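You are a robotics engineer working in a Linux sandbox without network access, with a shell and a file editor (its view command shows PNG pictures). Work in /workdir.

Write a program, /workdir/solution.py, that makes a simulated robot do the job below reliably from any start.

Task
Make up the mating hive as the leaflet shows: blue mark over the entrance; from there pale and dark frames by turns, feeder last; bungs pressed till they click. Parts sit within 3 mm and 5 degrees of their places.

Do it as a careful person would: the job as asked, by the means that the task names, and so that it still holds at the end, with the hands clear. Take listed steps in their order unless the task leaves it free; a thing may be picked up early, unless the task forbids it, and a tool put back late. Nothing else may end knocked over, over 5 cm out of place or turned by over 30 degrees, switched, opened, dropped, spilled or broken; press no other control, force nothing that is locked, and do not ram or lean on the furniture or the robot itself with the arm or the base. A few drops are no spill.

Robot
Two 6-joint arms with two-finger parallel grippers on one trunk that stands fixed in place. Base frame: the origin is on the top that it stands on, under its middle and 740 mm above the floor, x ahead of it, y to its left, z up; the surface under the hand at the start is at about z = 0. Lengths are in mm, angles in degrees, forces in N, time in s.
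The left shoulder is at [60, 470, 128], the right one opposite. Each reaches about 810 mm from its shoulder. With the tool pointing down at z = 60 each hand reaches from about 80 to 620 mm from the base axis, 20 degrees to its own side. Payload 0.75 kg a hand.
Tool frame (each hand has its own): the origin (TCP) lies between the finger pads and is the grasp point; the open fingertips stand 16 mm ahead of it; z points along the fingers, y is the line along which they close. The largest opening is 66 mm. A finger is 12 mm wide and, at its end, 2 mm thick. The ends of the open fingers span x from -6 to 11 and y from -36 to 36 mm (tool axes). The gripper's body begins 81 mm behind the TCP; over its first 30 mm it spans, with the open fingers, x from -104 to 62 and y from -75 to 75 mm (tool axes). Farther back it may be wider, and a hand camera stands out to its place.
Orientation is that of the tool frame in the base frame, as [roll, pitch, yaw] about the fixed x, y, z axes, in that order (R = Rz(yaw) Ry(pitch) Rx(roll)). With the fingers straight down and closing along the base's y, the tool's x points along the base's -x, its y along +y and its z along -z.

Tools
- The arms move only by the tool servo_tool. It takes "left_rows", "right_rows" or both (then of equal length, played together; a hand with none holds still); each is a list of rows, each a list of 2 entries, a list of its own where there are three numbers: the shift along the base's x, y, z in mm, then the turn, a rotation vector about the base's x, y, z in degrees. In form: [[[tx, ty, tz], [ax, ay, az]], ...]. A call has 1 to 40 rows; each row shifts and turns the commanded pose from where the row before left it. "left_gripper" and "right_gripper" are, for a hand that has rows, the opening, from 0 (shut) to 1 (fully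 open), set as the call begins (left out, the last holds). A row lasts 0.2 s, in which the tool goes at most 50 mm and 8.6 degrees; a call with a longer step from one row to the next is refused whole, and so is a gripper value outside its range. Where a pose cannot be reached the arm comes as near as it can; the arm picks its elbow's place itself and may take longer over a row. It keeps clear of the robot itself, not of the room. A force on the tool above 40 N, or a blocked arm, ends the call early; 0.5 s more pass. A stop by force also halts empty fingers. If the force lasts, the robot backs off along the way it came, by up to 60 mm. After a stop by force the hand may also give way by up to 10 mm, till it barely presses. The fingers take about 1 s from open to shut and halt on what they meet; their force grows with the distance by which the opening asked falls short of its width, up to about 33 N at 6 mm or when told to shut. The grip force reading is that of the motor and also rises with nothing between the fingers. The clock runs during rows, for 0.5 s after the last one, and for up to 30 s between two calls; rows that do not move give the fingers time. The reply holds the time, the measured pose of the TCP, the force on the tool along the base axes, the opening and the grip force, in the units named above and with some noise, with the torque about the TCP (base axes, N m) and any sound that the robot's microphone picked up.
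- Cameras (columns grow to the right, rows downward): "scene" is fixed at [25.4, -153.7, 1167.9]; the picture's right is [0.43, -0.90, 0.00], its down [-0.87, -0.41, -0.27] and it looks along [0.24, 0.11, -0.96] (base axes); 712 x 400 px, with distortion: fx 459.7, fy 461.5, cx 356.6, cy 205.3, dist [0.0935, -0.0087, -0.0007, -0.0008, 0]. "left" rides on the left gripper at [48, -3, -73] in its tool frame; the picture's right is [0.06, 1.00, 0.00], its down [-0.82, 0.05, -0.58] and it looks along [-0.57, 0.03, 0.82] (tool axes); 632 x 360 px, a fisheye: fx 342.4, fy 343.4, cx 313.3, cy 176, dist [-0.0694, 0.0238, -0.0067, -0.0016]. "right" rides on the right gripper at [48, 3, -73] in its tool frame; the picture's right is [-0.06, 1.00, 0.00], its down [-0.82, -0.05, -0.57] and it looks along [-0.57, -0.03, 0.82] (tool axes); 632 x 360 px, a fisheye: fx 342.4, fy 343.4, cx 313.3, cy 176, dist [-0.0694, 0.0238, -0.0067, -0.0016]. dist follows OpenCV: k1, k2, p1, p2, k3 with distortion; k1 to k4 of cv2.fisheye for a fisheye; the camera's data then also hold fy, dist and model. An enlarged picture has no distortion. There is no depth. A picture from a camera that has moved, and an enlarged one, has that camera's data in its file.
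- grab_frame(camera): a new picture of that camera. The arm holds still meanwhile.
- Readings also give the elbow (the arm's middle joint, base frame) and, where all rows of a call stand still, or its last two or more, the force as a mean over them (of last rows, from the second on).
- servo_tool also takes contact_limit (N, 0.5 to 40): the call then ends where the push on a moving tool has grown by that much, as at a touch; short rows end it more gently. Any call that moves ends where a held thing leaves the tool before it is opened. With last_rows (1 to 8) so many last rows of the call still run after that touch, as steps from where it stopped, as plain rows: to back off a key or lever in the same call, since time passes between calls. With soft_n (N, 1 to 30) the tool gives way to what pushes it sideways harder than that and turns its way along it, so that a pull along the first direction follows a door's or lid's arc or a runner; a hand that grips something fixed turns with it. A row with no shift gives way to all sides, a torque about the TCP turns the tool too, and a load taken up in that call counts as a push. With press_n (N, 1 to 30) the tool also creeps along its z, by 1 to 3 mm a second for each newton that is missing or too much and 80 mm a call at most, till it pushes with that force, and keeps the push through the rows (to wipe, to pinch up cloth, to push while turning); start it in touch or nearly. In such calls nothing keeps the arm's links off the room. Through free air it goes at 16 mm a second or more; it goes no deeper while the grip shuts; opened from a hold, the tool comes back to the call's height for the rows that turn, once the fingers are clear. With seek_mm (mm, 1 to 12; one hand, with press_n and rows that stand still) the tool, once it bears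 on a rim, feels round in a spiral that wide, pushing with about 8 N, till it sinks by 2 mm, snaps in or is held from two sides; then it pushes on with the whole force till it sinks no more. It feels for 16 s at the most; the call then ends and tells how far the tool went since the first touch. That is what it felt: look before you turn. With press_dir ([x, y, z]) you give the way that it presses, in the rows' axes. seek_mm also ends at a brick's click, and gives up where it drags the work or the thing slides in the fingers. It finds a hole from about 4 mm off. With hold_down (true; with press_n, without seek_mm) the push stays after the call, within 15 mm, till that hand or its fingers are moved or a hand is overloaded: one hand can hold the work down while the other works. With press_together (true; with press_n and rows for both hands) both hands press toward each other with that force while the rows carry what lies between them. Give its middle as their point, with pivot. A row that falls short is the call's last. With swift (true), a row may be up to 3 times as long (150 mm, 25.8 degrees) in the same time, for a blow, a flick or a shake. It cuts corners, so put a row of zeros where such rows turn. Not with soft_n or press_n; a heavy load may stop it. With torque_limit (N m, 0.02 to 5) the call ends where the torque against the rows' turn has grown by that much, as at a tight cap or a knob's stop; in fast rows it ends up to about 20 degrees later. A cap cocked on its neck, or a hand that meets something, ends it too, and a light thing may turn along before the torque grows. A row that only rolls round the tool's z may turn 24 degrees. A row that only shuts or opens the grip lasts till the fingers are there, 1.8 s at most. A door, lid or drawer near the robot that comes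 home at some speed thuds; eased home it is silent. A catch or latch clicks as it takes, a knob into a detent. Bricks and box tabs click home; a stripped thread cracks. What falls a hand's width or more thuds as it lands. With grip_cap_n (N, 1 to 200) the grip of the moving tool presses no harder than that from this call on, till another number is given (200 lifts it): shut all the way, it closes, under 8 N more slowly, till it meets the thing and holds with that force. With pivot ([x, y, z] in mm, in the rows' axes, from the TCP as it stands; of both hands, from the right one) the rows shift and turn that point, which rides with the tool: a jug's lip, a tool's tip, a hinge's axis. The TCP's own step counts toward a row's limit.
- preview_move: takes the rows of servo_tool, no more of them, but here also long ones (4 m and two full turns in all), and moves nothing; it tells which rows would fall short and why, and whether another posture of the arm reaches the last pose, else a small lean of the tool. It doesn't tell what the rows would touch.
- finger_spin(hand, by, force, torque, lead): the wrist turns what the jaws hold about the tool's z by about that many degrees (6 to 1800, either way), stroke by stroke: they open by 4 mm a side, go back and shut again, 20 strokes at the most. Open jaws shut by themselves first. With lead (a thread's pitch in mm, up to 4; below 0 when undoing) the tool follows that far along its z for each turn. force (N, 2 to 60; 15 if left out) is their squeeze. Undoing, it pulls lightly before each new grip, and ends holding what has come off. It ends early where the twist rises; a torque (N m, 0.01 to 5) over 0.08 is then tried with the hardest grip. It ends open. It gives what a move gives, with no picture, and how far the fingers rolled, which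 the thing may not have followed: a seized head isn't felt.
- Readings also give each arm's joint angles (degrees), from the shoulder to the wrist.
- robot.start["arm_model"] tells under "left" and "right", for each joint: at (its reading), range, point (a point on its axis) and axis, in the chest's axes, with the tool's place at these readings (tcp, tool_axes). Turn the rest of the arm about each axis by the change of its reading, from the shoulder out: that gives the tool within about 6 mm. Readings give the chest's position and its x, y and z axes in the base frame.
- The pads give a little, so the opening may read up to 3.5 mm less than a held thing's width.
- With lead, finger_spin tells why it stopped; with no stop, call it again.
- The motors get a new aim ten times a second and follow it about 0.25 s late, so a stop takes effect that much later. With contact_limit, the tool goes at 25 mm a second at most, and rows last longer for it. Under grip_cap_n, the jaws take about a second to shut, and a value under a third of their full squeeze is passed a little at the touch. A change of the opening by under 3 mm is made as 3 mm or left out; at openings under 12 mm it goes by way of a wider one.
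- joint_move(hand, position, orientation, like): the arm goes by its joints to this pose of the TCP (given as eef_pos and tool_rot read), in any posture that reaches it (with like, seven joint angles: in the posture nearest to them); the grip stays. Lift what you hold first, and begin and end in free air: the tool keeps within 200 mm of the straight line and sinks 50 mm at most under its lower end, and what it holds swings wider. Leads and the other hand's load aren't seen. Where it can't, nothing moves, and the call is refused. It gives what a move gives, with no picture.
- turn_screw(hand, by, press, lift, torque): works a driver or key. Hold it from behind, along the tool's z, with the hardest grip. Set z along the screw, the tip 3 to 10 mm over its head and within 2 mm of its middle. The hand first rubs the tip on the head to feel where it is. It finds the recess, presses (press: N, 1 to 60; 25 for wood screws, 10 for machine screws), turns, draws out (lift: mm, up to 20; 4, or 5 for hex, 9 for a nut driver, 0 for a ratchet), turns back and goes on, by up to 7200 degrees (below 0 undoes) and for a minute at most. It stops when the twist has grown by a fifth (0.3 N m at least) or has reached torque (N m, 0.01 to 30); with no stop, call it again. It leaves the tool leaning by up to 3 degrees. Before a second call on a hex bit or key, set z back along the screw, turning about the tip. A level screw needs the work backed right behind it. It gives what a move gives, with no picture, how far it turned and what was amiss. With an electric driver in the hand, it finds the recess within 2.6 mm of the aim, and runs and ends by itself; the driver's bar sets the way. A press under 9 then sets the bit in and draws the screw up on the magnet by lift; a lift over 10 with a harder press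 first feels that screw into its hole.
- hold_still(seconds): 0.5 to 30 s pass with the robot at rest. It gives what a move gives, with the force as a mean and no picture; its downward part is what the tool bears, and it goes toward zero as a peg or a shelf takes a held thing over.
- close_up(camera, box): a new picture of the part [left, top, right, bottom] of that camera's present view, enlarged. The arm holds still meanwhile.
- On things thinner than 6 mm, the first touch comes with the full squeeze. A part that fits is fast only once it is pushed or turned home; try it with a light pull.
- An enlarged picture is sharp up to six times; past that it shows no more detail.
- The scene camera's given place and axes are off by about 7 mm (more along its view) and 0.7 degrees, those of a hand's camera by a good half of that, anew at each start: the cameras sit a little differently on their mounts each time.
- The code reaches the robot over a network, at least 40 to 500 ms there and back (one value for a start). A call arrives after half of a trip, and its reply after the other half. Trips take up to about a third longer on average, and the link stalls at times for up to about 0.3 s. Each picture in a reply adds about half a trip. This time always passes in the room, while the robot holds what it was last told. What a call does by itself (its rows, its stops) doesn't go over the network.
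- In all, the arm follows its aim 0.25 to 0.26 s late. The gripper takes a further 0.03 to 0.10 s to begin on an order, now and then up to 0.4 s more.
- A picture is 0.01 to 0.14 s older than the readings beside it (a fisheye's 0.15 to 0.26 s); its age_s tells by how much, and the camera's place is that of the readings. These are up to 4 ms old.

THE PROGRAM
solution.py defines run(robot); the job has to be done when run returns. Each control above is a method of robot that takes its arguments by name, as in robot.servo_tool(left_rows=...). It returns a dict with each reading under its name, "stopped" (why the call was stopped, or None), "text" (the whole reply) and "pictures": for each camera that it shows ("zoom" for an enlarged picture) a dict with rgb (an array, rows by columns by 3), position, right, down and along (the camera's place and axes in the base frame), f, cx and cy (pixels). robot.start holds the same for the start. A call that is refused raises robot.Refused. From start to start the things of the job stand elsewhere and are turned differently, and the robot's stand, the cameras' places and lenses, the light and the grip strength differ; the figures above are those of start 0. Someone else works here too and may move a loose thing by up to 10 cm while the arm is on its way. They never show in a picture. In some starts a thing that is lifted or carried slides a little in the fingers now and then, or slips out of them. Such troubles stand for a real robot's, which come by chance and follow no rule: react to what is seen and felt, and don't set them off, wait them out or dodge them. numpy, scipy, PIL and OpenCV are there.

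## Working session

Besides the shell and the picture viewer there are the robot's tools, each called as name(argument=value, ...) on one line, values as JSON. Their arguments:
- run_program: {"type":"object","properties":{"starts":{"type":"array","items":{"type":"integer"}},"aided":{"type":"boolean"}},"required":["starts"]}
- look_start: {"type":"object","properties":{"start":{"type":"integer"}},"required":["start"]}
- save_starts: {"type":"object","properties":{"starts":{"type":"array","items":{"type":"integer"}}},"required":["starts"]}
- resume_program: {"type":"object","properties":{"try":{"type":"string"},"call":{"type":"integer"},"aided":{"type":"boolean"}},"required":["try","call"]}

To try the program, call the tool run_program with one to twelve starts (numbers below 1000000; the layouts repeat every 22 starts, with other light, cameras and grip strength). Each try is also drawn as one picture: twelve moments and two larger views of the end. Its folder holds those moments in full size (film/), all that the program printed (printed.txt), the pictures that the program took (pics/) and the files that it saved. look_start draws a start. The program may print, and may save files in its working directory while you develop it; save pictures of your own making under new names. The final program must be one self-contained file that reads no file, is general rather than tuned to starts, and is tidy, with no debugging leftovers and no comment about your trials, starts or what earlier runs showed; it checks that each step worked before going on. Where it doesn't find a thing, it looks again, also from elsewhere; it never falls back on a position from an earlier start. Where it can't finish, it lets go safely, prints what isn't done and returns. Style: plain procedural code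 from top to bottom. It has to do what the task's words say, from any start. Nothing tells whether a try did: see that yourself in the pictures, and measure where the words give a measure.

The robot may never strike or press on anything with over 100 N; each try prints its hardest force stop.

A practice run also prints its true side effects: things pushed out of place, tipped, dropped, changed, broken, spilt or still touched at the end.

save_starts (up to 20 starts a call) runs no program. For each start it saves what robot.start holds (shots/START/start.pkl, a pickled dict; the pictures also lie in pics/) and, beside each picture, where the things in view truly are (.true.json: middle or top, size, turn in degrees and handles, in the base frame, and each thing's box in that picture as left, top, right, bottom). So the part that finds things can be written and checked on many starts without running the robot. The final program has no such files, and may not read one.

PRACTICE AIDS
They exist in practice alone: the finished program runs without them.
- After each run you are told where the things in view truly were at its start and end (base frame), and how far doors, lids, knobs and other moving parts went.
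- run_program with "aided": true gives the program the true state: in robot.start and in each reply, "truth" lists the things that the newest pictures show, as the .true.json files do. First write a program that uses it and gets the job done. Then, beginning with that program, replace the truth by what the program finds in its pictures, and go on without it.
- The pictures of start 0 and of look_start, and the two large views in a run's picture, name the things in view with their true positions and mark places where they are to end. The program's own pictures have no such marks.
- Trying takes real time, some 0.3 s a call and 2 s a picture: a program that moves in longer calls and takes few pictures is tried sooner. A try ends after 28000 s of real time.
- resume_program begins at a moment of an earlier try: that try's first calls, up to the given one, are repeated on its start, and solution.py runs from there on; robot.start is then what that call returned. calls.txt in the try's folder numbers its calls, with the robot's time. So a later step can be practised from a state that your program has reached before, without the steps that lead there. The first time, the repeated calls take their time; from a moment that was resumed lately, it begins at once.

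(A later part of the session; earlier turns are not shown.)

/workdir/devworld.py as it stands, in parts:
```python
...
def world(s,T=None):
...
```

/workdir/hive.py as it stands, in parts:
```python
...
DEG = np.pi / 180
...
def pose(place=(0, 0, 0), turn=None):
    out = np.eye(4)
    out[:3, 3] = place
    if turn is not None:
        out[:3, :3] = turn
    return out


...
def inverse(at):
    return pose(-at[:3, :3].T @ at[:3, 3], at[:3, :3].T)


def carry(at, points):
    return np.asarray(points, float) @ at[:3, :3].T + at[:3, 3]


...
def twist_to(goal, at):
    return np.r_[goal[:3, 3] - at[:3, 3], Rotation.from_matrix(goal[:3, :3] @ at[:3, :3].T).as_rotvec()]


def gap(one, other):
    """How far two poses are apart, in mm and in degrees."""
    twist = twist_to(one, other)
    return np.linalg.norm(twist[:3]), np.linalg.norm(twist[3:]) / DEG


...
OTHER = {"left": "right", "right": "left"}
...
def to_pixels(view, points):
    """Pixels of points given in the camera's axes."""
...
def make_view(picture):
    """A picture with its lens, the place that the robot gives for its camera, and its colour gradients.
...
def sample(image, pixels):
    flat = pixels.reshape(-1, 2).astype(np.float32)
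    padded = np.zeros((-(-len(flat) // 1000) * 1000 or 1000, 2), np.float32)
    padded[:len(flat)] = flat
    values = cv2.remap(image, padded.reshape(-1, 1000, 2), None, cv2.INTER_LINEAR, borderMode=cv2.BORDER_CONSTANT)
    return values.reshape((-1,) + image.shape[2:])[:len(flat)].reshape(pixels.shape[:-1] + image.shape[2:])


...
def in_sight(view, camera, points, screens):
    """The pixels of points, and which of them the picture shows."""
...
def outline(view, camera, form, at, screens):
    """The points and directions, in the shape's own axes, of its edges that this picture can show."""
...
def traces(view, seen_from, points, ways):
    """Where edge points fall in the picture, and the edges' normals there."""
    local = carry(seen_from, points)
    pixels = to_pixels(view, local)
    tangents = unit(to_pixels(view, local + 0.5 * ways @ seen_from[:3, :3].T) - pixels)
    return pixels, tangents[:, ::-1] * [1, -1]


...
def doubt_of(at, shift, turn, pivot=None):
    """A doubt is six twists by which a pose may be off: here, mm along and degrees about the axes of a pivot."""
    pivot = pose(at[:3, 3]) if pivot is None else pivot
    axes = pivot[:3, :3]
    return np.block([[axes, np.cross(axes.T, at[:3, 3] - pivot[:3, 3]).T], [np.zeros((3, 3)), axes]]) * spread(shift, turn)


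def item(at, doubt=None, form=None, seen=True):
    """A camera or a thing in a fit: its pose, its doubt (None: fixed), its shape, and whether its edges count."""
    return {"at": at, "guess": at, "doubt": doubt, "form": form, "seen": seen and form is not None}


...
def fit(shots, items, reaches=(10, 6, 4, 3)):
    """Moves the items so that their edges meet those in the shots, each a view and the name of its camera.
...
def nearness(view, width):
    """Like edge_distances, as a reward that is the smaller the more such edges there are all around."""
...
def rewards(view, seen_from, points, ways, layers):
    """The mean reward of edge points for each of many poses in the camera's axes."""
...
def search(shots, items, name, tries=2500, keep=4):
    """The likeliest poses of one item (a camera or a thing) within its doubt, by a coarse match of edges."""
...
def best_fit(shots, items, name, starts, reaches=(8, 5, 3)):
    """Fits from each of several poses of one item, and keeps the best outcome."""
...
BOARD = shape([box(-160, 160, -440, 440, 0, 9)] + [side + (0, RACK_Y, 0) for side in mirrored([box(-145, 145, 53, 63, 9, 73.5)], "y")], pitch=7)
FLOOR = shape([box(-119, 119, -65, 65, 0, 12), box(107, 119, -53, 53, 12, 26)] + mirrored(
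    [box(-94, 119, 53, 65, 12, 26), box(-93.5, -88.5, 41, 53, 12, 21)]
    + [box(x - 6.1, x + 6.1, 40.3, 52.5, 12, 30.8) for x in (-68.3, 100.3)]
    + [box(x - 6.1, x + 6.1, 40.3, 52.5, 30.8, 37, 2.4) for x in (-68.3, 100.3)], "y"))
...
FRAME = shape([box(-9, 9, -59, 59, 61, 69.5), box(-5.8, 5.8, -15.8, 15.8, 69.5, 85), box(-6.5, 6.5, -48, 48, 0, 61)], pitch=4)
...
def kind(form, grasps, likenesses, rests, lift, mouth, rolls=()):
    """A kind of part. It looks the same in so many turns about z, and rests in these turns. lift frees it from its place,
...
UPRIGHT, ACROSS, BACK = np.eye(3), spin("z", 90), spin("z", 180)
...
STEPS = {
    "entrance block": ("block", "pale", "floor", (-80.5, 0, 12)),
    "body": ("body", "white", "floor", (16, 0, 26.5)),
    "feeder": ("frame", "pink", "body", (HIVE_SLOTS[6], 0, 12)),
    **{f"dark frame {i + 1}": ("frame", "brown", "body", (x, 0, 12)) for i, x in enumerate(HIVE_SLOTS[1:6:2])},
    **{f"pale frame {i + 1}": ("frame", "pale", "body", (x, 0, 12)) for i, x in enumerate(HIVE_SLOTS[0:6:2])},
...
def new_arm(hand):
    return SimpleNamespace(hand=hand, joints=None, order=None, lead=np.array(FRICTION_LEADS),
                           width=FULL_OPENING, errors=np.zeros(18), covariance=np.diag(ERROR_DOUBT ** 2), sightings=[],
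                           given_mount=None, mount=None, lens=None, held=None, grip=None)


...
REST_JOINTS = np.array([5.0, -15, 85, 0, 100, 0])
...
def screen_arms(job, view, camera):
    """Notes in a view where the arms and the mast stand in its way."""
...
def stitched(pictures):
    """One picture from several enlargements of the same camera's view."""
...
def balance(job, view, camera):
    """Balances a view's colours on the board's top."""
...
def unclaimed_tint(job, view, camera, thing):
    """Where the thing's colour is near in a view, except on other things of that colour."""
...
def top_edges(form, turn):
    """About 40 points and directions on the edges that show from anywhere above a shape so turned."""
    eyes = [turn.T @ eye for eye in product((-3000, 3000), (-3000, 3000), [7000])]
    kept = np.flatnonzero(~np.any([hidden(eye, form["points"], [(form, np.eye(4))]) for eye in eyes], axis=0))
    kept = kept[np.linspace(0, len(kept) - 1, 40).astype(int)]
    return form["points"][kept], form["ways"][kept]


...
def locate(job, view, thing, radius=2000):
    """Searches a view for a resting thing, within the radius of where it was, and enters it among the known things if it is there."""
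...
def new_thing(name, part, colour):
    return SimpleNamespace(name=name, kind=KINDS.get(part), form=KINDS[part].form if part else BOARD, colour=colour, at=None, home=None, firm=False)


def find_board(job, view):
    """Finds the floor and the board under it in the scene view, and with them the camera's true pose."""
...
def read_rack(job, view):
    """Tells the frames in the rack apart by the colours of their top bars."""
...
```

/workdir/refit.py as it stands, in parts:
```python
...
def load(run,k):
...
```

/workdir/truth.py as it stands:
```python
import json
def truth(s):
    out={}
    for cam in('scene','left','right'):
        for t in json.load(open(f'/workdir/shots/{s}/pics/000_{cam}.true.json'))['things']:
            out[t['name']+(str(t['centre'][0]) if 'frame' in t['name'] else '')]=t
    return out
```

View /workdir/v/mos1.png

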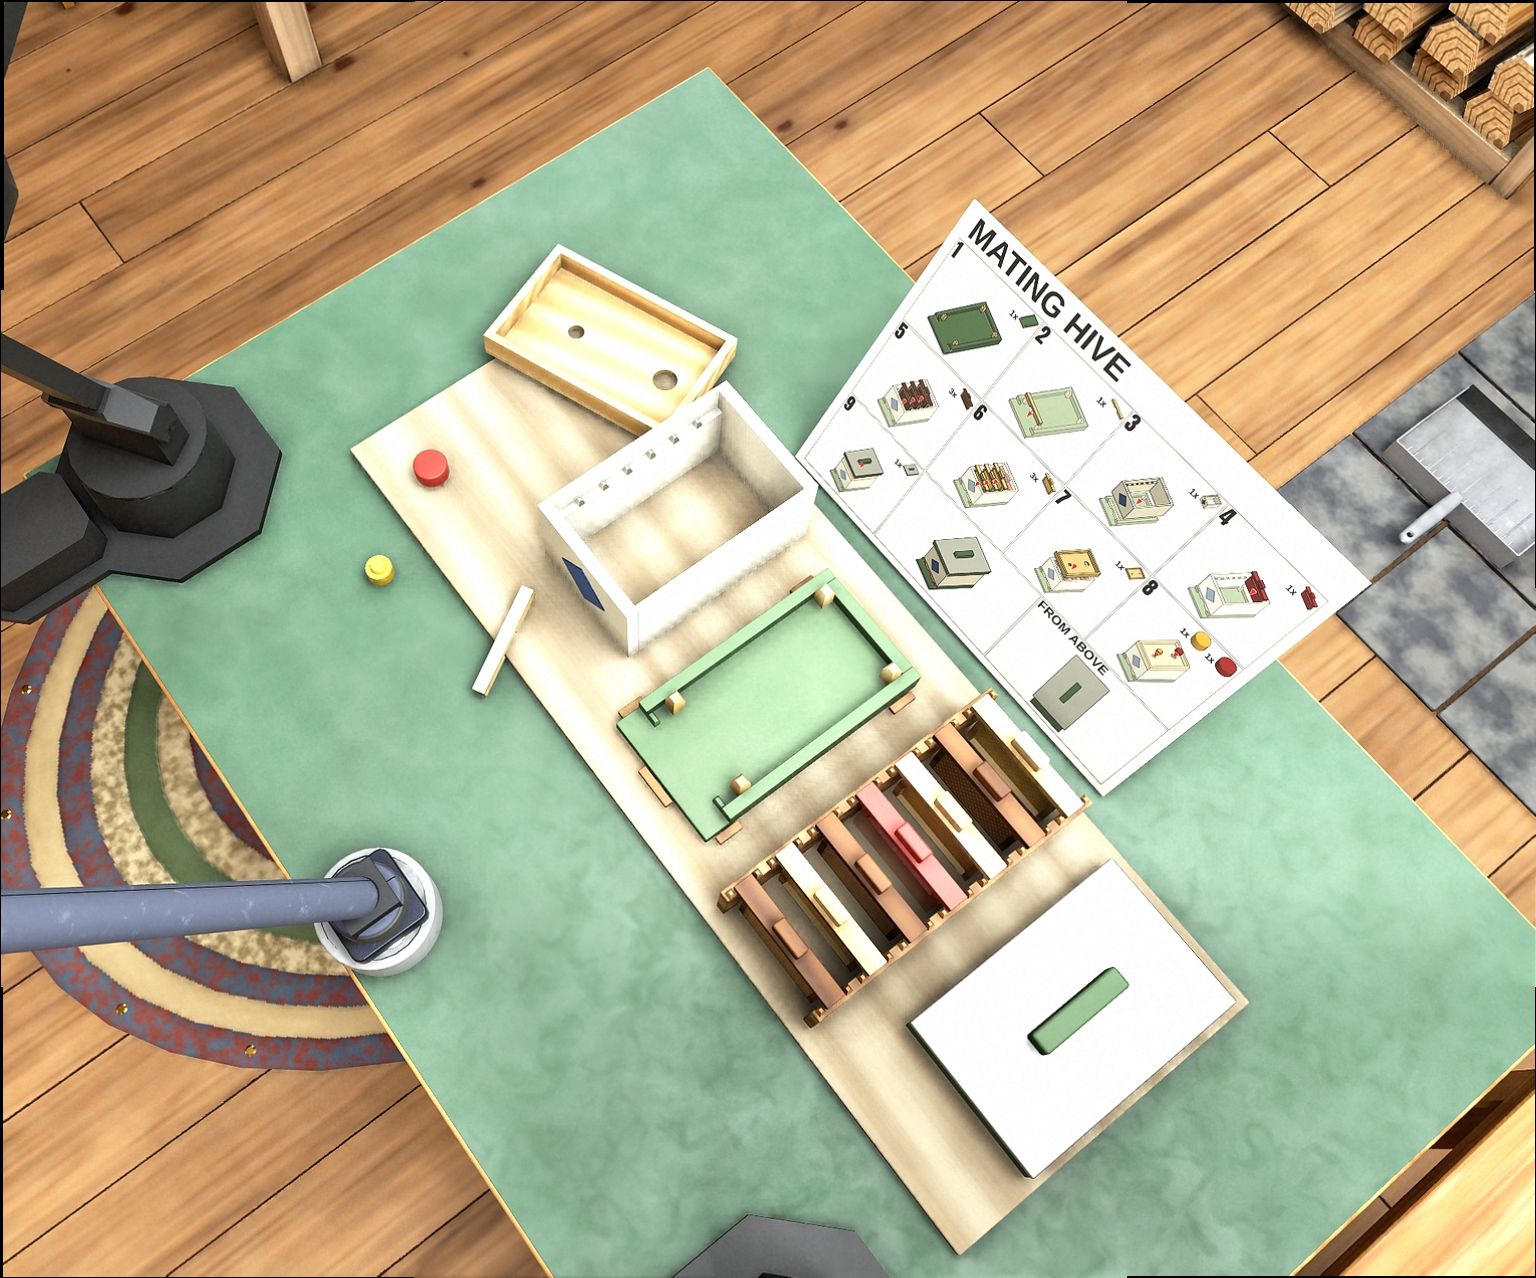

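View /workdir/v/mos5.png

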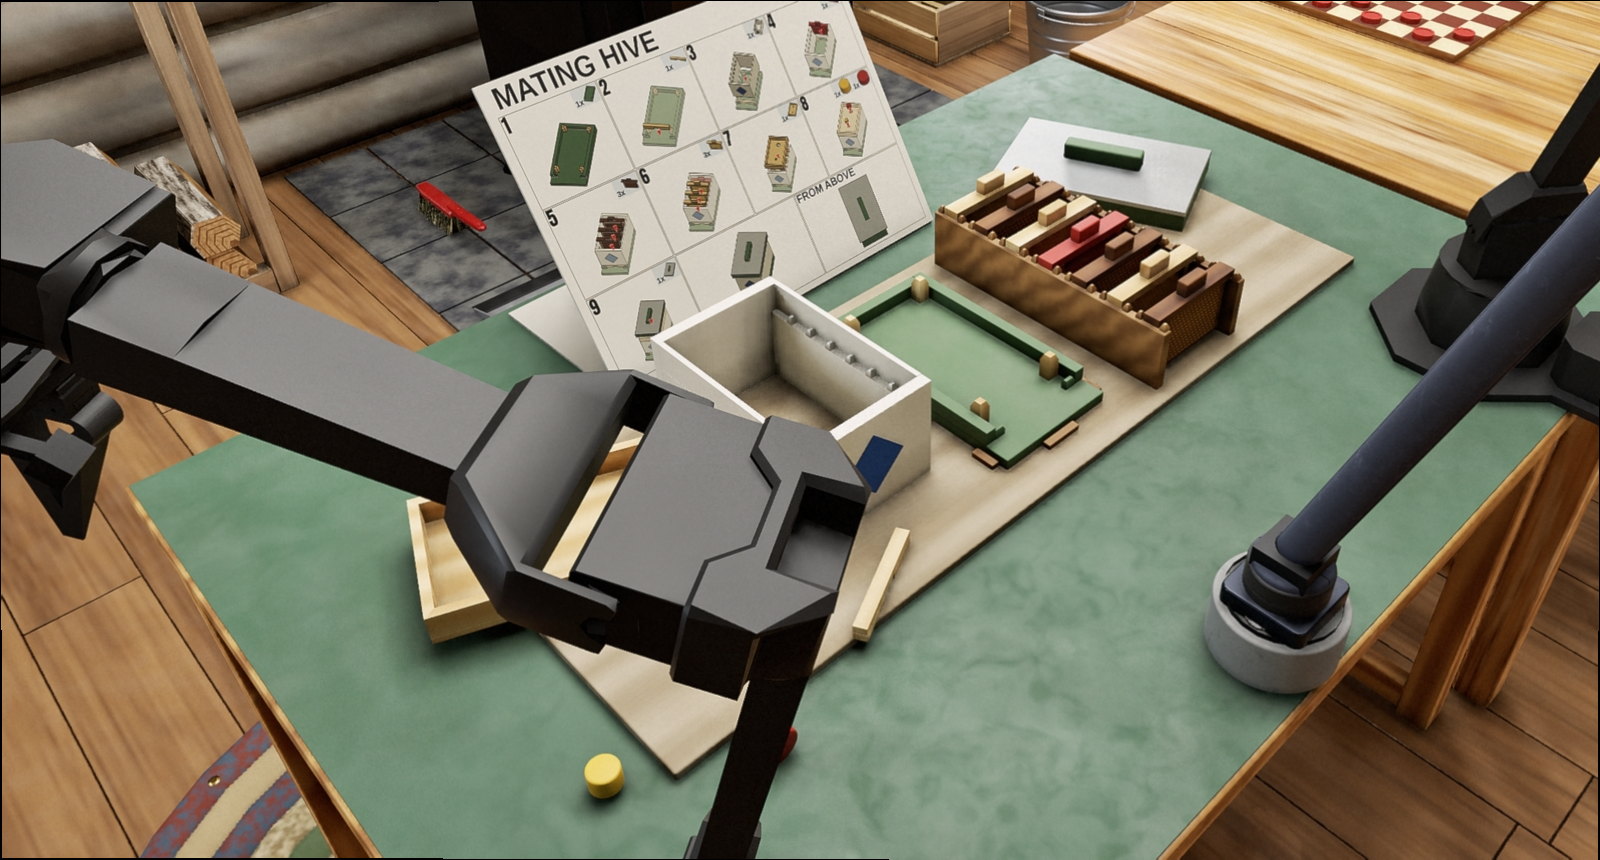

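```bash
cd /workdir && cat > t24.py <<'EOF'
# stage-by-stage values at the true poses
import pickle,dev,devworld,sys,time
from hive import *
import hive
NAME={'entrance block':'block','inner cover':'cover','yellow bung':'small bung','red bung':'big bung'}
def setup(s):
    W=devworld.world(s)
    job=SimpleNamespace(arms={h:new_arm(h) for h in OTHER},things={},parts={n:new_thing(n,*v[:2]) for n,v in STEPS.items()})
    for a in job.arms.values(): a.joints=REST_JOINTS-(40,0,0,0,0,0)
    v=dict(make_view(stitched(pickle.load(open(f'runs/020_start{s}/tiles.pkl','rb')))),arm=None); job.scene_camera=v['given']; screen_arms(job,v,v['given'])
    return W,job,v
def draw(im,view,camera,form,at,col,screens=[]):
    p,w=outline(view,camera,form,at,screens)
    if len(p):
        for q in traces(view,inverse(camera)@at,p,w)[0]: cv2.circle(im,tuple(np.round(q*16).astype(int)),16,col,-1,cv2.LINE_AA,4)
if __name__=='__main__':
  for s in map(int,sys.argv[1:]):
    W,job,v=setup(s)
    items={'floor':item(W['floor'].at,None,FLOOR),'board':item(W['board'].at,None,BOARD),0:item(v['given'],doubt_of(v['given'],(10,10,10),(.8,.8,1.2),W['floor'].at))}
    best_fit([(v,0)],items,0,search([(v,0)],items,0),(8,5,3,2)); cam=items[0]['at']; print(s,'camera',items[0]['count'],round(items[0]['score'],2),twist_to(cam,v['given'])[:3].round(),(twist_to(cam,v['given'])[3:]/DEG).round(2))
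    im=v['rgb'].astype(np.uint8)[...,::-1].copy()
    draw(im,v,cam,BOARD,W['board'].at,(255,160,0))
    for n in ('floor','body','roof','inner cover','entrance block','red bung','yellow bung'):
        th=job.parts.get(n) or new_thing('floor','floor','green'); w=W[NAME.get(n,n)]; part=th.kind
        if n=='body':
            for k in('board','floor'): t=new_thing(k,'floor' if k=='floor' else None,None); t.at=W[k].at; t.firm=True; job.things[k]=t
            balance(job,v,cam); print('   balance',v['balance'])
        col=unclaimed_tint(job,v,cam,th)
        it={0:item(cam),n:item(w.at,doubt_of(w.at,(3,3,3),(3,3,3),pose(carry(w.at,part.middle))),part.form)}
        fit([(v,0)],it,(8,5,3,2)); at=it[n]['at']; draw(im,v,cam,part.form,at,(255,0,255),[])
        p=outline(v,cam,part.form,at,[])[0]; px=to_pixels(v,carry(inverse(cam)@at,p))
        rest=min(part.rests,key=lambda r:np.abs(r[2]-at[2,:3]).sum()); pts,ways=top_edges(part.form,rest)
        rw=rewards(v,(inverse(cam)@at)[None],pts,ways,nearness(v,5)*col)[0]
        print(f"   {n:15s} n{len(p)}/{len(part.form['points'])} score {it[n]['score']:.2f} col {sample(col,px).mean():.2f} reward {rw:.2f} d",(carry(at,part.middle)-carry(w.at,part.middle)).round(1),round(gap(at,w.at)[1]))
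    cv2.imwrite(f'v/tr{s}.png',im)
EOF
timeout 300 python3 t24.py 1 4 5 12 18 2>&1 | tail -50
```

```text
/workdir/t24.py:34: RuntimeWarning: Mean of empty slice.
  print(f"   {n:15s} n{len(p)}/{len(part.form['points'])} score {it[n]['score']:.2f} col {sample(col,px).mean():.2f} reward {rw:.2f} d",(carry(at,part.middle)-carry(w.at,part.middle)).round(1),round(gap(at,w.at)[1]))
numpy/_core/_methods.py:144: RuntimeWarning: invalid value encountered in divide
  ret = ret.dtype.type(ret / rcount)
1 camera 1230 0.61 [-5.  4.  8.] [-0.04 -0.56  0.98]
   floor           n484/743 score 0.74 col 0.97 reward 0.52 d [-0.6 -0.1  1.5] 0
   balance [0.85 0.81 0.81]
   body            n596/1016 score 0.37 col 0.60 reward 0.40 d [ 3.2  5.9 -7.5] 2
   roof            n297/420 score 0.82 col 0.68 reward 0.51 d [ 2.7 -1.9 -9.7] 1
   inner cover     n466/614 score 0.75 col 0.46 reward 0.30 d [-0.1  1.6  3. ] 3
   entrance block  n142/244 score 0.77 col 0.46 reward 0.29 d [-0.8  0.5 -0.8] 2
   red bung        n59/128 score 0.86 col 0.91 reward 0.82 d [-1.2 -0.1 -0.1] 1
   yellow bung     n120/128 score 0.59 col 0.90 reward 0.74 d [-1.   0.7  0.7] 1
4 camera 1254 0.6 [-7. -4. 19.] [-0.07 -0.51 -0.56]
   floor           n508/743 score 0.68 col 0.90 reward 0.53 d [-0.5  0.   0.7] 0
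   balance [1.06 1.07 1.09]
   body            n593/1016 score 0.57 col 0.78 reward 0.63 d [-1.  0.  1.] 0
   roof            n288/420 score 0.81 col 0.99 reward 0.72 d [ 1.6 -1.5 -8.2] 1
   inner cover     n466/614 score 0.78 col 0.79 reward 0.60 d [-0.3  0.8  2.5] 0
   entrance block  n166/244 score 0.83 col 0.93 reward 0.59 d [ 0.4  0.5 -0.2] 7
   red bung        n64/128 score 0.72 col 0.87 reward 0.83 d [-0.7 -0.3 -0.6] 1
   yellow bung     n60/128 score 0.85 col 0.90 reward 0.81 d [-0.4 -0.3 -0.4] 1
5 camera 1029 0.5 [-4.  7. 15.] [-0.3  -0.05  0.74]
   floor           n513/743 score 0.58 col 0.74 reward 0.49 d [-0.2  0.6  0.7] 0
   balance [1.28 1.29 1.27]
   body            n371/1016 score 0.56 col 0.72 reward 0.59 d [-1.1  2.2  1.6] 0
   roof            n315/420 score 0.62 col 0.70 reward 0.54 d [ 0.7 -1.6 -0.7] 0
   inner cover     n54/614 score 0.70 col 0.72 reward 0.19 d [2.1 3.9 1. ] 3
   entrance block  n49/244 score 0.55 col 0.90 reward 0.63 d [ 0.1  0.6 -0.3] 2
   red bung        n0/128 score 0.00 col nan reward 0.02 d [0. 0. 0.] 0
   yellow bung     n64/128 score 0.77 col 0.69 reward 0.75 d [ 0.   2.9 -0.6] 1
12 camera 987 0.48 [-3. -0. -2.] [-0.04 -0.03  0.43]
   floor           n461/743 score 0.54 col 0.68 reward 0.38 d [ 0.6 -0.5 -0.1] 0
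   balance [1.06 1.03 1.03]
   body            n111/1016 score 0.60 col 0.49 reward 0.19 d [-0.4  0.7  0.6] 0
   roof            n115/420 score 0.29 col 0.40 reward 0.41 d [-1.5 -0.3 -1.1] 3
   inner cover     n392/614 score 0.82 col 0.69 reward 0.56 d [0.7 0.2 3.5] 3
   entrance block  n180/244 score 0.60 col 0.62 reward 0.43 d [-0.3  0.8  0.5] 1
   red bung        n69/128 score 0.68 col 0.49 reward 0.56 d [ 0.1  0.5 -1. ] 1
   yellow bung     n70/128 score 0.66 col 0.38 reward 0.43 d [ 0.   0.  -1.2] 0
18 camera 1220 0.61 [-5.  8.  4.] [-0.34 -0.35 -0.52]
   floor           n536/743 score 0.68 col 0.96 reward 0.56 d [-0.2 -0.   1. ] 0
   balance [1.01 1.01 1.01]
   body            n516/1016 score 0.57 col 0.87 reward 0.61 d [-0.8  0.3  1.1] 0
   roof            n315/420 score 0.82 col 0.67 reward 0.68 d [ 3.2 -1.7 -5.4] 0
   inner cover     n348/614 score 0.85 col 0.85 reward 0.58 d [0.2 1.  3.2] 3
   entrance block  n0/244 score 0.00 col nan reward 0.57 d [0. 0. 0.] 0
   red bung        n59/128 score 0.80 col 0.87 reward 0.84 d [-0.8  0.4 -0.9] 1
   yellow bung     n0/128 score 0.00 col nan reward 0.41 d [0. 0. 0.] 0
```

```bash
cd /workdir && python3 -c "
import cv2,numpy as np
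a=cv2.imread('v/tr1.png')[200:1200,330:1280]; b=cv2.imread('v/tr18.png')
cv2.imwrite('v/a.png',a); cv2.imwrite('v/b.png',cv2.resize(b,None,fx=.8,fy=.8,interpolation=cv2.INTER_AREA))"
```

```text
(no output)
```

View /workdir/v/a.png

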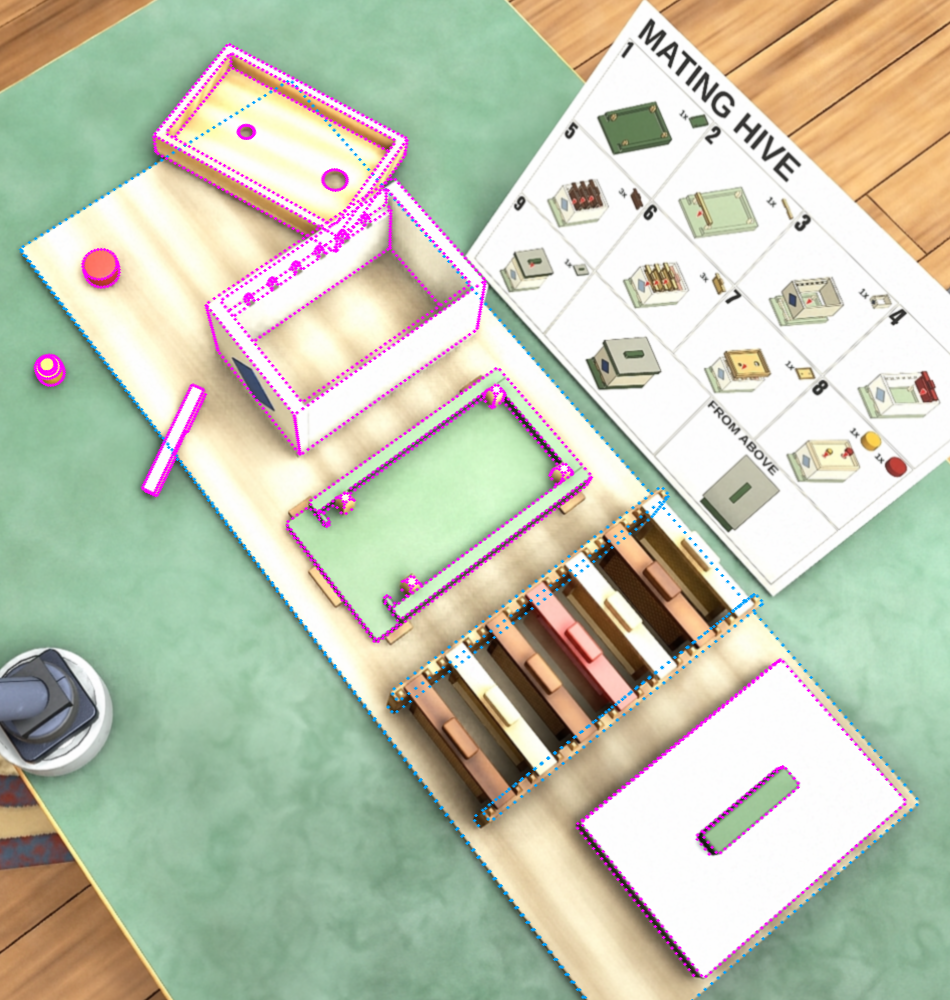

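View /workdir/v/b.png

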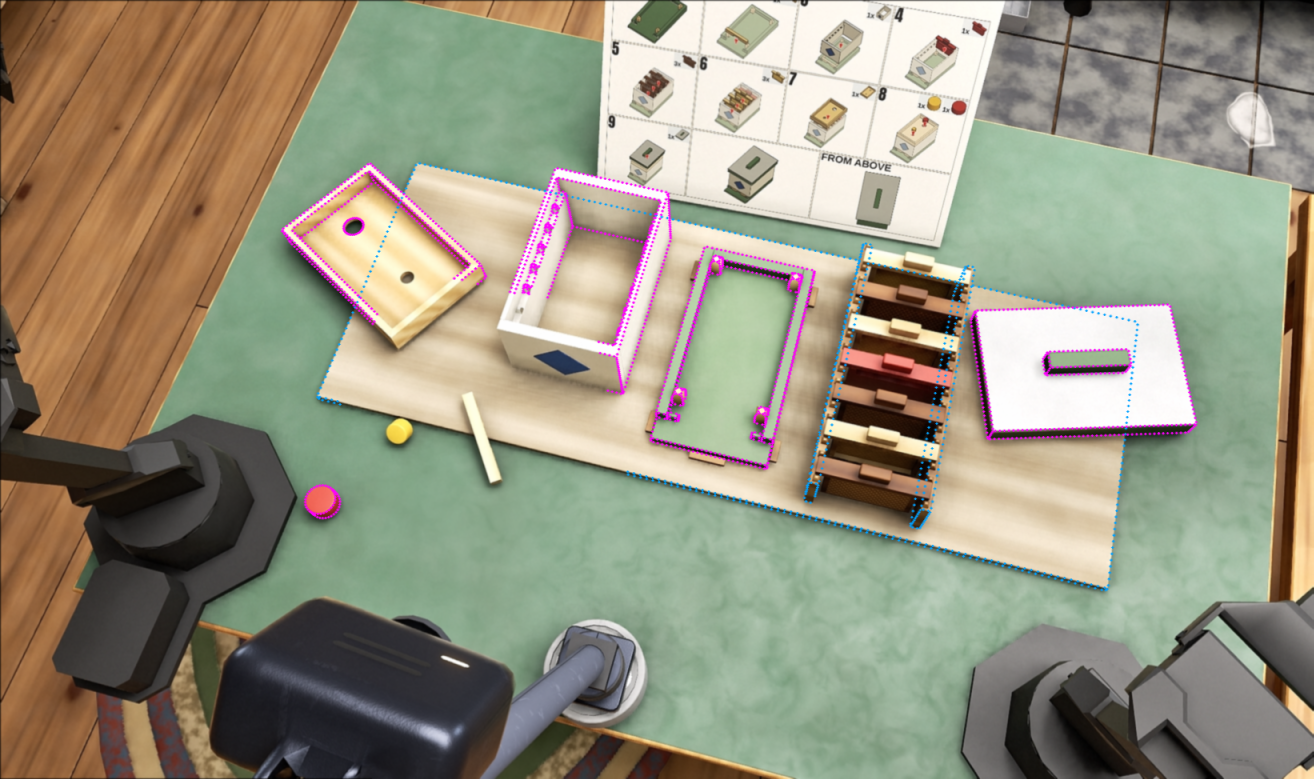

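```bash
cd /workdir && cat > t25.py <<'EOF'
# trace of locate
import t24,sys,time
from t24 import *
def traced(job,W,n):
    w=W[NAME.get(n,n)]; old=hive.likely_poses; oldfit=hive.fit
    def lp(view,camera,thing,colouring,spots,keep):
        t=time.time(); r=old(view,camera,thing,colouring,spots,keep)
        print('    cands',len(r),f'{time.time()-t:.1f}s',[(int(np.linalg.norm(carry(a,thing.kind.middle)-carry(w.at,thing.kind.middle))),int(min(gap(a@l@b,w.at)[1] for l in thing.kind.likenesses for b in(np.eye(4),pose(turn=BACK))))) for a in r]); return r
    hive.likely_poses=lp
    return old
for s in map(int,sys.argv[1:]):
    W,job,v=setup(s); old=traced(job,W,'floor'); ok=find_board(job,v); hive.likely_poses=old; print(s,'board',ok)
    if not ok: continue
    read_rack(job,v)
    for n in ('body','roof','inner cover','entrance block','red bung','yellow bung'):
        old=traced(job,W,n); t=time.time(); ok=locate(job,v,job.parts[n]); hive.likely_poses=old; print('  ',n,ok,round(time.time()-t,1))
EOF
timeout 500 python3 t25.py 1 4 5 12 18 2>/dev/null | tail -70
```

```text
    cands 3 1.9s [(15, 0), (42, 0), (35, 0)]
1 board True
    cands 4 0.6s [(3, 0), (222, 89), (264, 89), (154, 70)]
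   body False 1.3
    cands 1 0.5s [(11, 0)]
   roof True 0.7
    cands 4 0.7s [(9, 1), (261, 69), (109, 16), (27, 1)]
   inner cover False 1.3
    cands 13 7.4s [(167, 61), (351, 12), (148, 56), (208, 56), (267, 105), (270, 112), (252, 104), (110, 109), (167, 99), (361, 91), (167, 106), (361, 90), (167, 172)]
   entrance block False 8.5
    cands 2 0.1s [(9, 7), (4, 179)]
   red bung True 0.3
    cands 3 0.1s [(11, 179), (6, 90), (6, 10)]
   yellow bung True 0.4
    cands 3 2.0s [(12, 0), (25, 0), (49, 0)]
4 board False
    cands 4 1.5s [(18, 0), (21, 5), (50, 0), (41, 0)]
5 board False
    cands 4 1.6s [(23, 0), (33, 15), (45, 5), (33, 0)]
12 board True
    cands 4 0.4s [(476, 84), (253, 29), (279, 29), (223, 29)]
   body False 1.0
    cands 2 0.4s [(14, 1), (38, 1)]
   roof False 0.5
    cands 1 0.9s [(13, 0)]
   inner cover True 1.1
    cands 20 7.6s [(9, 90), (351, 90), (631, 118), (337, 90), (259, 90), (239, 110), (121, 113), (781, 93), (8, 3), (353, 172), (330, 1), (635, 82), (8, 178), (353, 8), (329, 178), (341, 8), (8, 90), (360, 91), (329, 90), (322, 90)]
   entrance block True 9.1
    cands 4 0.0s [(12, 1), (720, 1), (740, 90), (12, 179)]
   red bung True 0.3
    cands 3 0.1s [(10, 4), (10, 90), (10, 179)]
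   yellow bung False 0.4
    cands 3 1.7s [(9, 0), (33, 0), (33, 0)]
18 board True
    cands 1 0.4s [(8, 0)]
   body False 0.7
    cands 4 0.5s [(8, 0), (567, 74), (48, 0), (35, 0)]
   roof True 1.0
    cands 1 0.8s [(7, 0)]
   inner cover True 1.1
    cands 20 7.4s [(10, 7), (316, 50), (308, 55), (321, 50), (366, 101), (46, 112), (304, 107), (276, 98), (11, 90), (310, 105), (327, 113), (318, 97), (11, 90), (310, 99), (325, 105), (318, 99), (10, 171), (320, 173), (308, 172), (310, 173)]
   entrance block True 8.8
    cands 2 0.0s [(7, 5), (8, 179)]
   red bung True 0.2
    cands 3 0.1s [(14, 45), (9, 116), (15, 135)]
   yellow bung False 0.3
```

```bash
cd /workdir && cat > t26.py <<'EOF'
# colour samples at true places
from t24 import *
out=[]
for s,kind_ in [(s,'m') for s in (1,4,5,12,18)]+[(s,'s') for s in range(20)]:
    W=devworld.world(s)
    if kind_=='m': v=setup(s)[2]; v['screens']=v['screens'][1:]
    else: v=make_view(pickle.load(open(f'shots/{s}/start.pkl','rb'))['pictures']['scene'])
    items={'floor':item(W['floor'].at,None,FLOOR),'board':item(W['board'].at,None,BOARD),0:item(v['given'],doubt_of(v['given'],(10,10,10),(.8,.8,1.2),W['floor'].at))}
    best_fit([(v,0)],items,0,search([(v,0)],items,0),(8,5,3,2)); cam=items[0]['at']
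    scr=[(t.form,t.at) for t in W.values()]
    P={'board':list(product(range(-150,151,20),range(-430,431,20),[9.5])),'floor':list(product(range(-100,91,20),range(-35,36,10),[12.5])),
       'body':list(product((-97,97),range(-50,51,10),[100.5])),'roof':list(product(range(-90,91,20),(-50,-30,30,50),[25.5])),
       'cover':list(product(range(-80,81,20),(-61,61),[35.5])),'block':[(0,y,14.5) for y in range(-40,41,10)],'big bung':list(product((-5,0,5),(-5,0,5),[22])),'small bung':list(product((-3,0,3),(-3,0,3),[22]))}
    for n in W:
        if W[n].form is FRAME: P[n]=[(0,y,70) for y in (-48,-38,-28,28,38,48)]+[(0,y,85.5) for y in (-8,0,8)]
    P['blue']=list(product([-104],(-6,0,6),(47,52,57)))
    r={}
    for n,p in P.items():
        k='body' if n=='blue' else n
        if k not in W: continue
        px,sh=in_sight(v,cam,carry(W[k].at,p),scr)
        if sh.mean()>.3: r[n]=np.median(sample(v['rgb'],px[sh]),0)
    out.append((s,kind_,items[0]['score'],r))
pickle.dump(out,open('colours.pkl','wb'))
EOF
timeout 500 python3 t26.py 2>/dev/null; cat > t27.py <<'EOF'
import pickle,dev,numpy as np
D=pickle.load(open('colours.pkl','rb'))
print([ (s,k,int(r['board'].sum())) for s,k,sc,r in D])
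for top in (1e6,400,300,275):
    L=lambda c:np.log((c+8)/(1-c/top))
    print('top',top)
    for n in ('floor','body','roof','cover','block','pale','dark','feeder','big bung','small bung','blue'):
        X=np.array([L(c)-L(r['board']) for s,k,sc,r in D if sc>.3 for m,c in r.items() if m.startswith(n)])
        F=np.c_[X[:,0]-X[:,1],X[:,1]-X[:,2],X.mean(1)]
        print(f'  {n:11s}',len(F),np.percentile(F[:,0],(10,50,90)),np.percentile(F[:,1],(10,50,90)),np.percentile(F[:,2],(10,50,90)))
EOF
python3 t27.py
```

```text
Traceback (most recent call last):
  File "/workdir/t27.py", line 3, in <module>
    print([ (s,k,int(r['board'].sum())) for s,k,sc,r in D])
                     ~^^^^^^^^^
KeyError: 'board'
```

```bash
cd /workdir && sed -i "s/^D=pickle.load(open('colours.pkl','rb'))/D=[d for d in pickle.load(open('colours.pkl','rb')) if 'board' in d[3]]/" t27.py && python3 t27.py
```

```text
[(1, 'm', 667), (4, 'm', 506), (18, 'm', 574), (0, 's', 466), (1, 's', 629), (2, 's', 397), (3, 's', 466), (4, 's', 506), (5, 's', 452), (6, 's', 445), (7, 's', 438), (8, 's', 481), (9, 's', 471), (10, 's', 339), (11, 's', 475), (12, 's', 532), (13, 's', 493), (14, 's', 470), (15, 's', 408), (16, 's', 516), (17, 's', 459), (18, 's', 458), (19, 's', 480)]
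top 1000000.0
  floor       23 [-0.25 -0.22 -0.17] [0.   0.04 0.1 ] [-0.19 -0.1  -0.02]
  body        23 [-0.11 -0.08 -0.06] [-0.18 -0.13 -0.11] [0.19 0.43 0.52]
  roof        23 [-0.1  -0.08 -0.07] [-0.19 -0.15 -0.13] [0.24 0.43 0.5 ]
  cover       23 [-0.06 -0.01  0.05] [-0.12  0.04  0.16] [-0.57  0.04  0.27]
  block       22 [-0.07 -0.04 -0.01] [-0.05 -0.02  0.03] [0.19 0.34 0.42]
  pale        69 [-0.08 -0.04 -0.01] [-0.14 -0.02  0.04] [0.03 0.32 0.41]
  dark        69 [-0.06  0.17  0.2 ] [-0.12  0.05  0.15] [-0.27 -0.1   0.02]
  feeder      23 [-0.07  0.23  0.36] [-0.16 -0.11 -0.07] [-0.09  0.01  0.14]
  big bung    23 [0.67 0.74 0.83] [-0.06 -0.02  0.02] [-0.48 -0.31 -0.2 ]
  small bung  21 [-0.03 -0.01  0.02] [0.4  0.58 0.61] [-0.02  0.12  0.19]
  blue        20 [-0.43 -0.28 -0.14] [-0.62 -0.47 -0.33] [-1.2  -1.06 -0.92]
top 400
  floor       23 [-0.43 -0.37 -0.28] [-0.    0.07  0.15] [-0.31 -0.16 -0.03]
  body        23 [-0.2  -0.15 -0.09] [-0.29 -0.2  -0.16] [0.36 0.89 0.99]
  roof        23 [-0.19 -0.16 -0.1 ] [-0.3  -0.25 -0.21] [0.48 0.89 0.99]
  cover       23 [-0.11  0.01  0.11] [-0.19  0.09  0.25] [-0.81  0.07  0.54]
  block       22 [-0.16 -0.03  0.04] [-0.02  0.07  0.13] [0.4  0.67 0.77]
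  pale        69 [-0.16 -0.05  0.04] [-0.25  0.06  0.17] [0.05 0.63 0.81]
  dark        69 [-0.1   0.28  0.36] [-0.2   0.07  0.2 ] [-0.41 -0.16  0.05]
  feeder      23 [-0.12  0.51  0.71] [-0.28 -0.18 -0.12] [-0.12  0.04  0.26]
  big bung    23 [1.05 1.19 1.31] [-0.13 -0.09 -0.01] [-0.67 -0.39 -0.23]
  small bung  21 [-0.01  0.05  0.1 ] [0.68 0.98 1.05] [0.06 0.29 0.41]
  blue        20 [-0.55 -0.38 -0.2 ] [-0.82 -0.64 -0.49] [-1.63 -1.45 -1.29]
top 300
  floor       23 [-0.6  -0.47 -0.37] [-0.01  0.1   0.18] [-0.38 -0.2  -0.04]
  body        23 [-0.3  -0.2  -0.11] [-0.36 -0.24 -0.16] [0.64 1.4  1.58]
  roof        23 [-0.32 -0.21 -0.13] [-0.41 -0.34 -0.26] [0.75 1.4  1.56]
  cover       23 [-0.15  0.04  0.21] [-0.24  0.14  0.37] [-0.95  0.09  0.84]
  block       22 [-0.27  0.02  0.12] [0.03 0.22 0.33] [0.63 1.   1.16]
  pale        69 [-0.24  0.    0.16] [-0.32  0.2   0.35] [0.07 0.92 1.25]
  dark        69 [-0.13  0.33  0.5 ] [-0.26  0.06  0.24] [-0.51 -0.2   0.09]
  feeder      23 [-0.15  0.72  1.17] [-0.36 -0.25 -0.15] [-0.11  0.05  0.4 ]
  big bung    23 [1.23 1.56 1.74] [-0.22 -0.13 -0.03] [-0.79 -0.42 -0.24]
  small bung  21 [0.07 0.15 0.28] [0.87 1.34 1.51] [0.24 0.51 0.71]
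  blue        20 [-0.67 -0.44 -0.25] [-0.96 -0.73 -0.56] [-2.   -1.67 -1.44]
top 275
  floor       23 [-0.72 -0.52 -0.42] [-0.03  0.11  0.19] [-0.41 -0.23 -0.04]
  body        23 [-0.42 -0.22 -0.12] [-0.4  -0.24 -0.13] [0.84 1.85 2.14]
  roof        23 [-0.47 -0.24 -0.14] [-0.48 -0.38 -0.28] [0.98 1.79 2.16]
  cover       23 [-0.16  0.06  0.4 ] [-0.27  0.16  0.55] [-1.01  0.1   1.14]
  block       22 [-0.33  0.12  0.28] [0.06 0.35 0.57] [0.96 1.2  1.52]
  pale        69 [-0.27  0.07  0.34] [-0.33  0.33  0.61] [0.08 1.14 1.66]
  dark        69 [-0.15  0.34  0.59] [-0.28  0.05  0.25] [-0.57 -0.22  0.1 ]
  feeder      23 [-0.17  0.96  1.44] [-0.4  -0.28 -0.16] [-0.08  0.06  0.54]
  big bung    23 [1.31 1.74 2.06] [-0.28 -0.15 -0.05] [-0.81 -0.43 -0.23]
  small bung  21 [0.1  0.28 0.57] [0.98 1.55 1.82] [0.45 0.7  0.95]
  blue        20 [-0.76 -0.48 -0.29] [-1.04 -0.78 -0.59] [-2.14 -1.77 -1.5 ]
```

```bash
cd /workdir && python3 -c "
from truth import truth
for s in (1,4,18):
    T=truth(s)
    for n in ('hive roof','hive inner cover','hive body'): print(s,{k:v for k,v in T[n].items() if k not in('box',)})
"; cat refit.py | head -50
```

```text
1 {'name': 'hive roof', 'centre': [405.0, -405.0, 32.0], 'size': [147.0, 223.0, 46.0], 'yaw': -90.0, 'tilt': 0, 'foot_top_z': [9.0, 55.0]}
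1 {'name': 'hive inner cover', 'centre': [476.0, 323.0, 23.0], 'size': [130.0, 206.0, 35.0], 'yaw': -159.0, 'tilt': 4, 'foot_top_z': [2.0, 45.0]}
1 {'name': 'hive body', 'centre': [405.0, 125.0, 59.0], 'size': [130.0, 206.0, 100.0], 'yaw': -90.0, 'tilt': 0, 'foot_top_z': [9.0, 109.0]}
4 {'name': 'hive roof', 'centre': [362.0, -434.0, 32.0], 'size': [147.0, 223.0, 46.0], 'yaw': 108.0, 'tilt': 0, 'foot_top_z': [9.0, 55.0]}
4 {'name': 'hive inner cover', 'centre': [408.0, 336.0, 27.0], 'size': [130.0, 206.0, 35.0], 'yaw': -56.0, 'tilt': 0, 'foot_top_z': [9.0, 44.0]}
4 {'name': 'hive body', 'centre': [405.0, 125.0, 59.0], 'size': [130.0, 206.0, 100.0], 'yaw': -90.0, 'tilt': 0, 'foot_top_z': [9.0, 109.0]}
18 {'name': 'hive roof', 'centre': [450.0, -429.0, 32.0], 'size': [147.0, 223.0, 46.0], 'yaw': 16.0, 'tilt': 0, 'foot_top_z': [9.0, 55.0]}
18 {'name': 'hive inner cover', 'centre': [397.0, 375.0, 22.0], 'size': [130.0, 206.0, 35.0], 'yaw': -30.0, 'tilt': 3, 'foot_top_z': [-1.0, 46.0]}
18 {'name': 'hive body', 'centre': [405.0, 125.0, 59.0], 'size': [130.0, 206.0, 100.0], 'yaw': -90.0, 'tilt': 0, 'foot_top_z': [9.0, 109.0]}
# parametric refit of a shape on saved looks (practice only)
import pickle,dev
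from hive import *
def kindname(n): return 'frame' if 'frame' in n or n=='feeder' else n
def load(run,k):
    st=pickle.load(open(f'/workdir/runs/{run}/look{k:03d}.pkl','rb')); job=SimpleNamespace(things={},arms={},robot=None)
    for n,(at,firm) in st['things'].items():
        kd=KINDS.get(kindname(n)); job.things[n]=SimpleNamespace(name=n,kind=kd,form=kd.form if kd else {'board':BOARD,'floor':FLOOR}[n],at=at,home=at,firm=firm)
    for h,x in st['arms'].items(): job.arms[h]=SimpleNamespace(**dict(x,held=job.things[x['held']] if x['held'] else None))
    shots=[]
    for v,h in st['shots']:
        v=dict(v,rgb=v['rgb'].astype(np.float32)); v['gx']=cv2.Scharr(v['rgb'],cv2.CV_32F,1,0,scale=1/32); v['gy']=cv2.Scharr(v['rgb'],cv2.CV_32F,0,1,scale=1/32); v['screens']=[]
        if h in job.arms:
            arm=job.arms[h]; back=inverse(hand_at(arm)@arm.mount)
            v['screens']=[(f,back@at) for f,at in arm_shapes(arm)[2:3]+arm_shapes(job.arms[OTHER[h]])[:4]]
        shots.append((v,h))
    return job,shots,job.things.get(st['thing']),st['a']
def refit(cases,name,make,P,free,steps=(1,.5,.25)):
    data=[]
    for run,k in cases:
        job,shots,thing,a=load(run,k); job.things[name].form=make(P); items=look(job,shots,thing,*a)
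        for t in items.values(): t['guess']=t['at']
        data.append((shots,items))
    def value(P):
        f=make(P); tot=0
        for shots,items in data:
            it={k:dict(t) for k,t in items.items()}; it[name]['form']=f; fit(shots,it,(3,2,2)); tot+=sum(t['score']*items[k]['count'] for k,t in it.items() if t['seen'])
        return tot
    best=value(P); print('start',round(best,1))
    for s in steps:
        for key in free:
            for d in (s,-s):
                moved=False
                for _ in range(4):
                    Q=dict(P); Q[key]+=d; v=value(Q)
                    if v<=best+0.3: break
                    P,best,moved=Q,v,True
                if moved: break
        print(s,round(best,1),P,flush=True)
    return P
```

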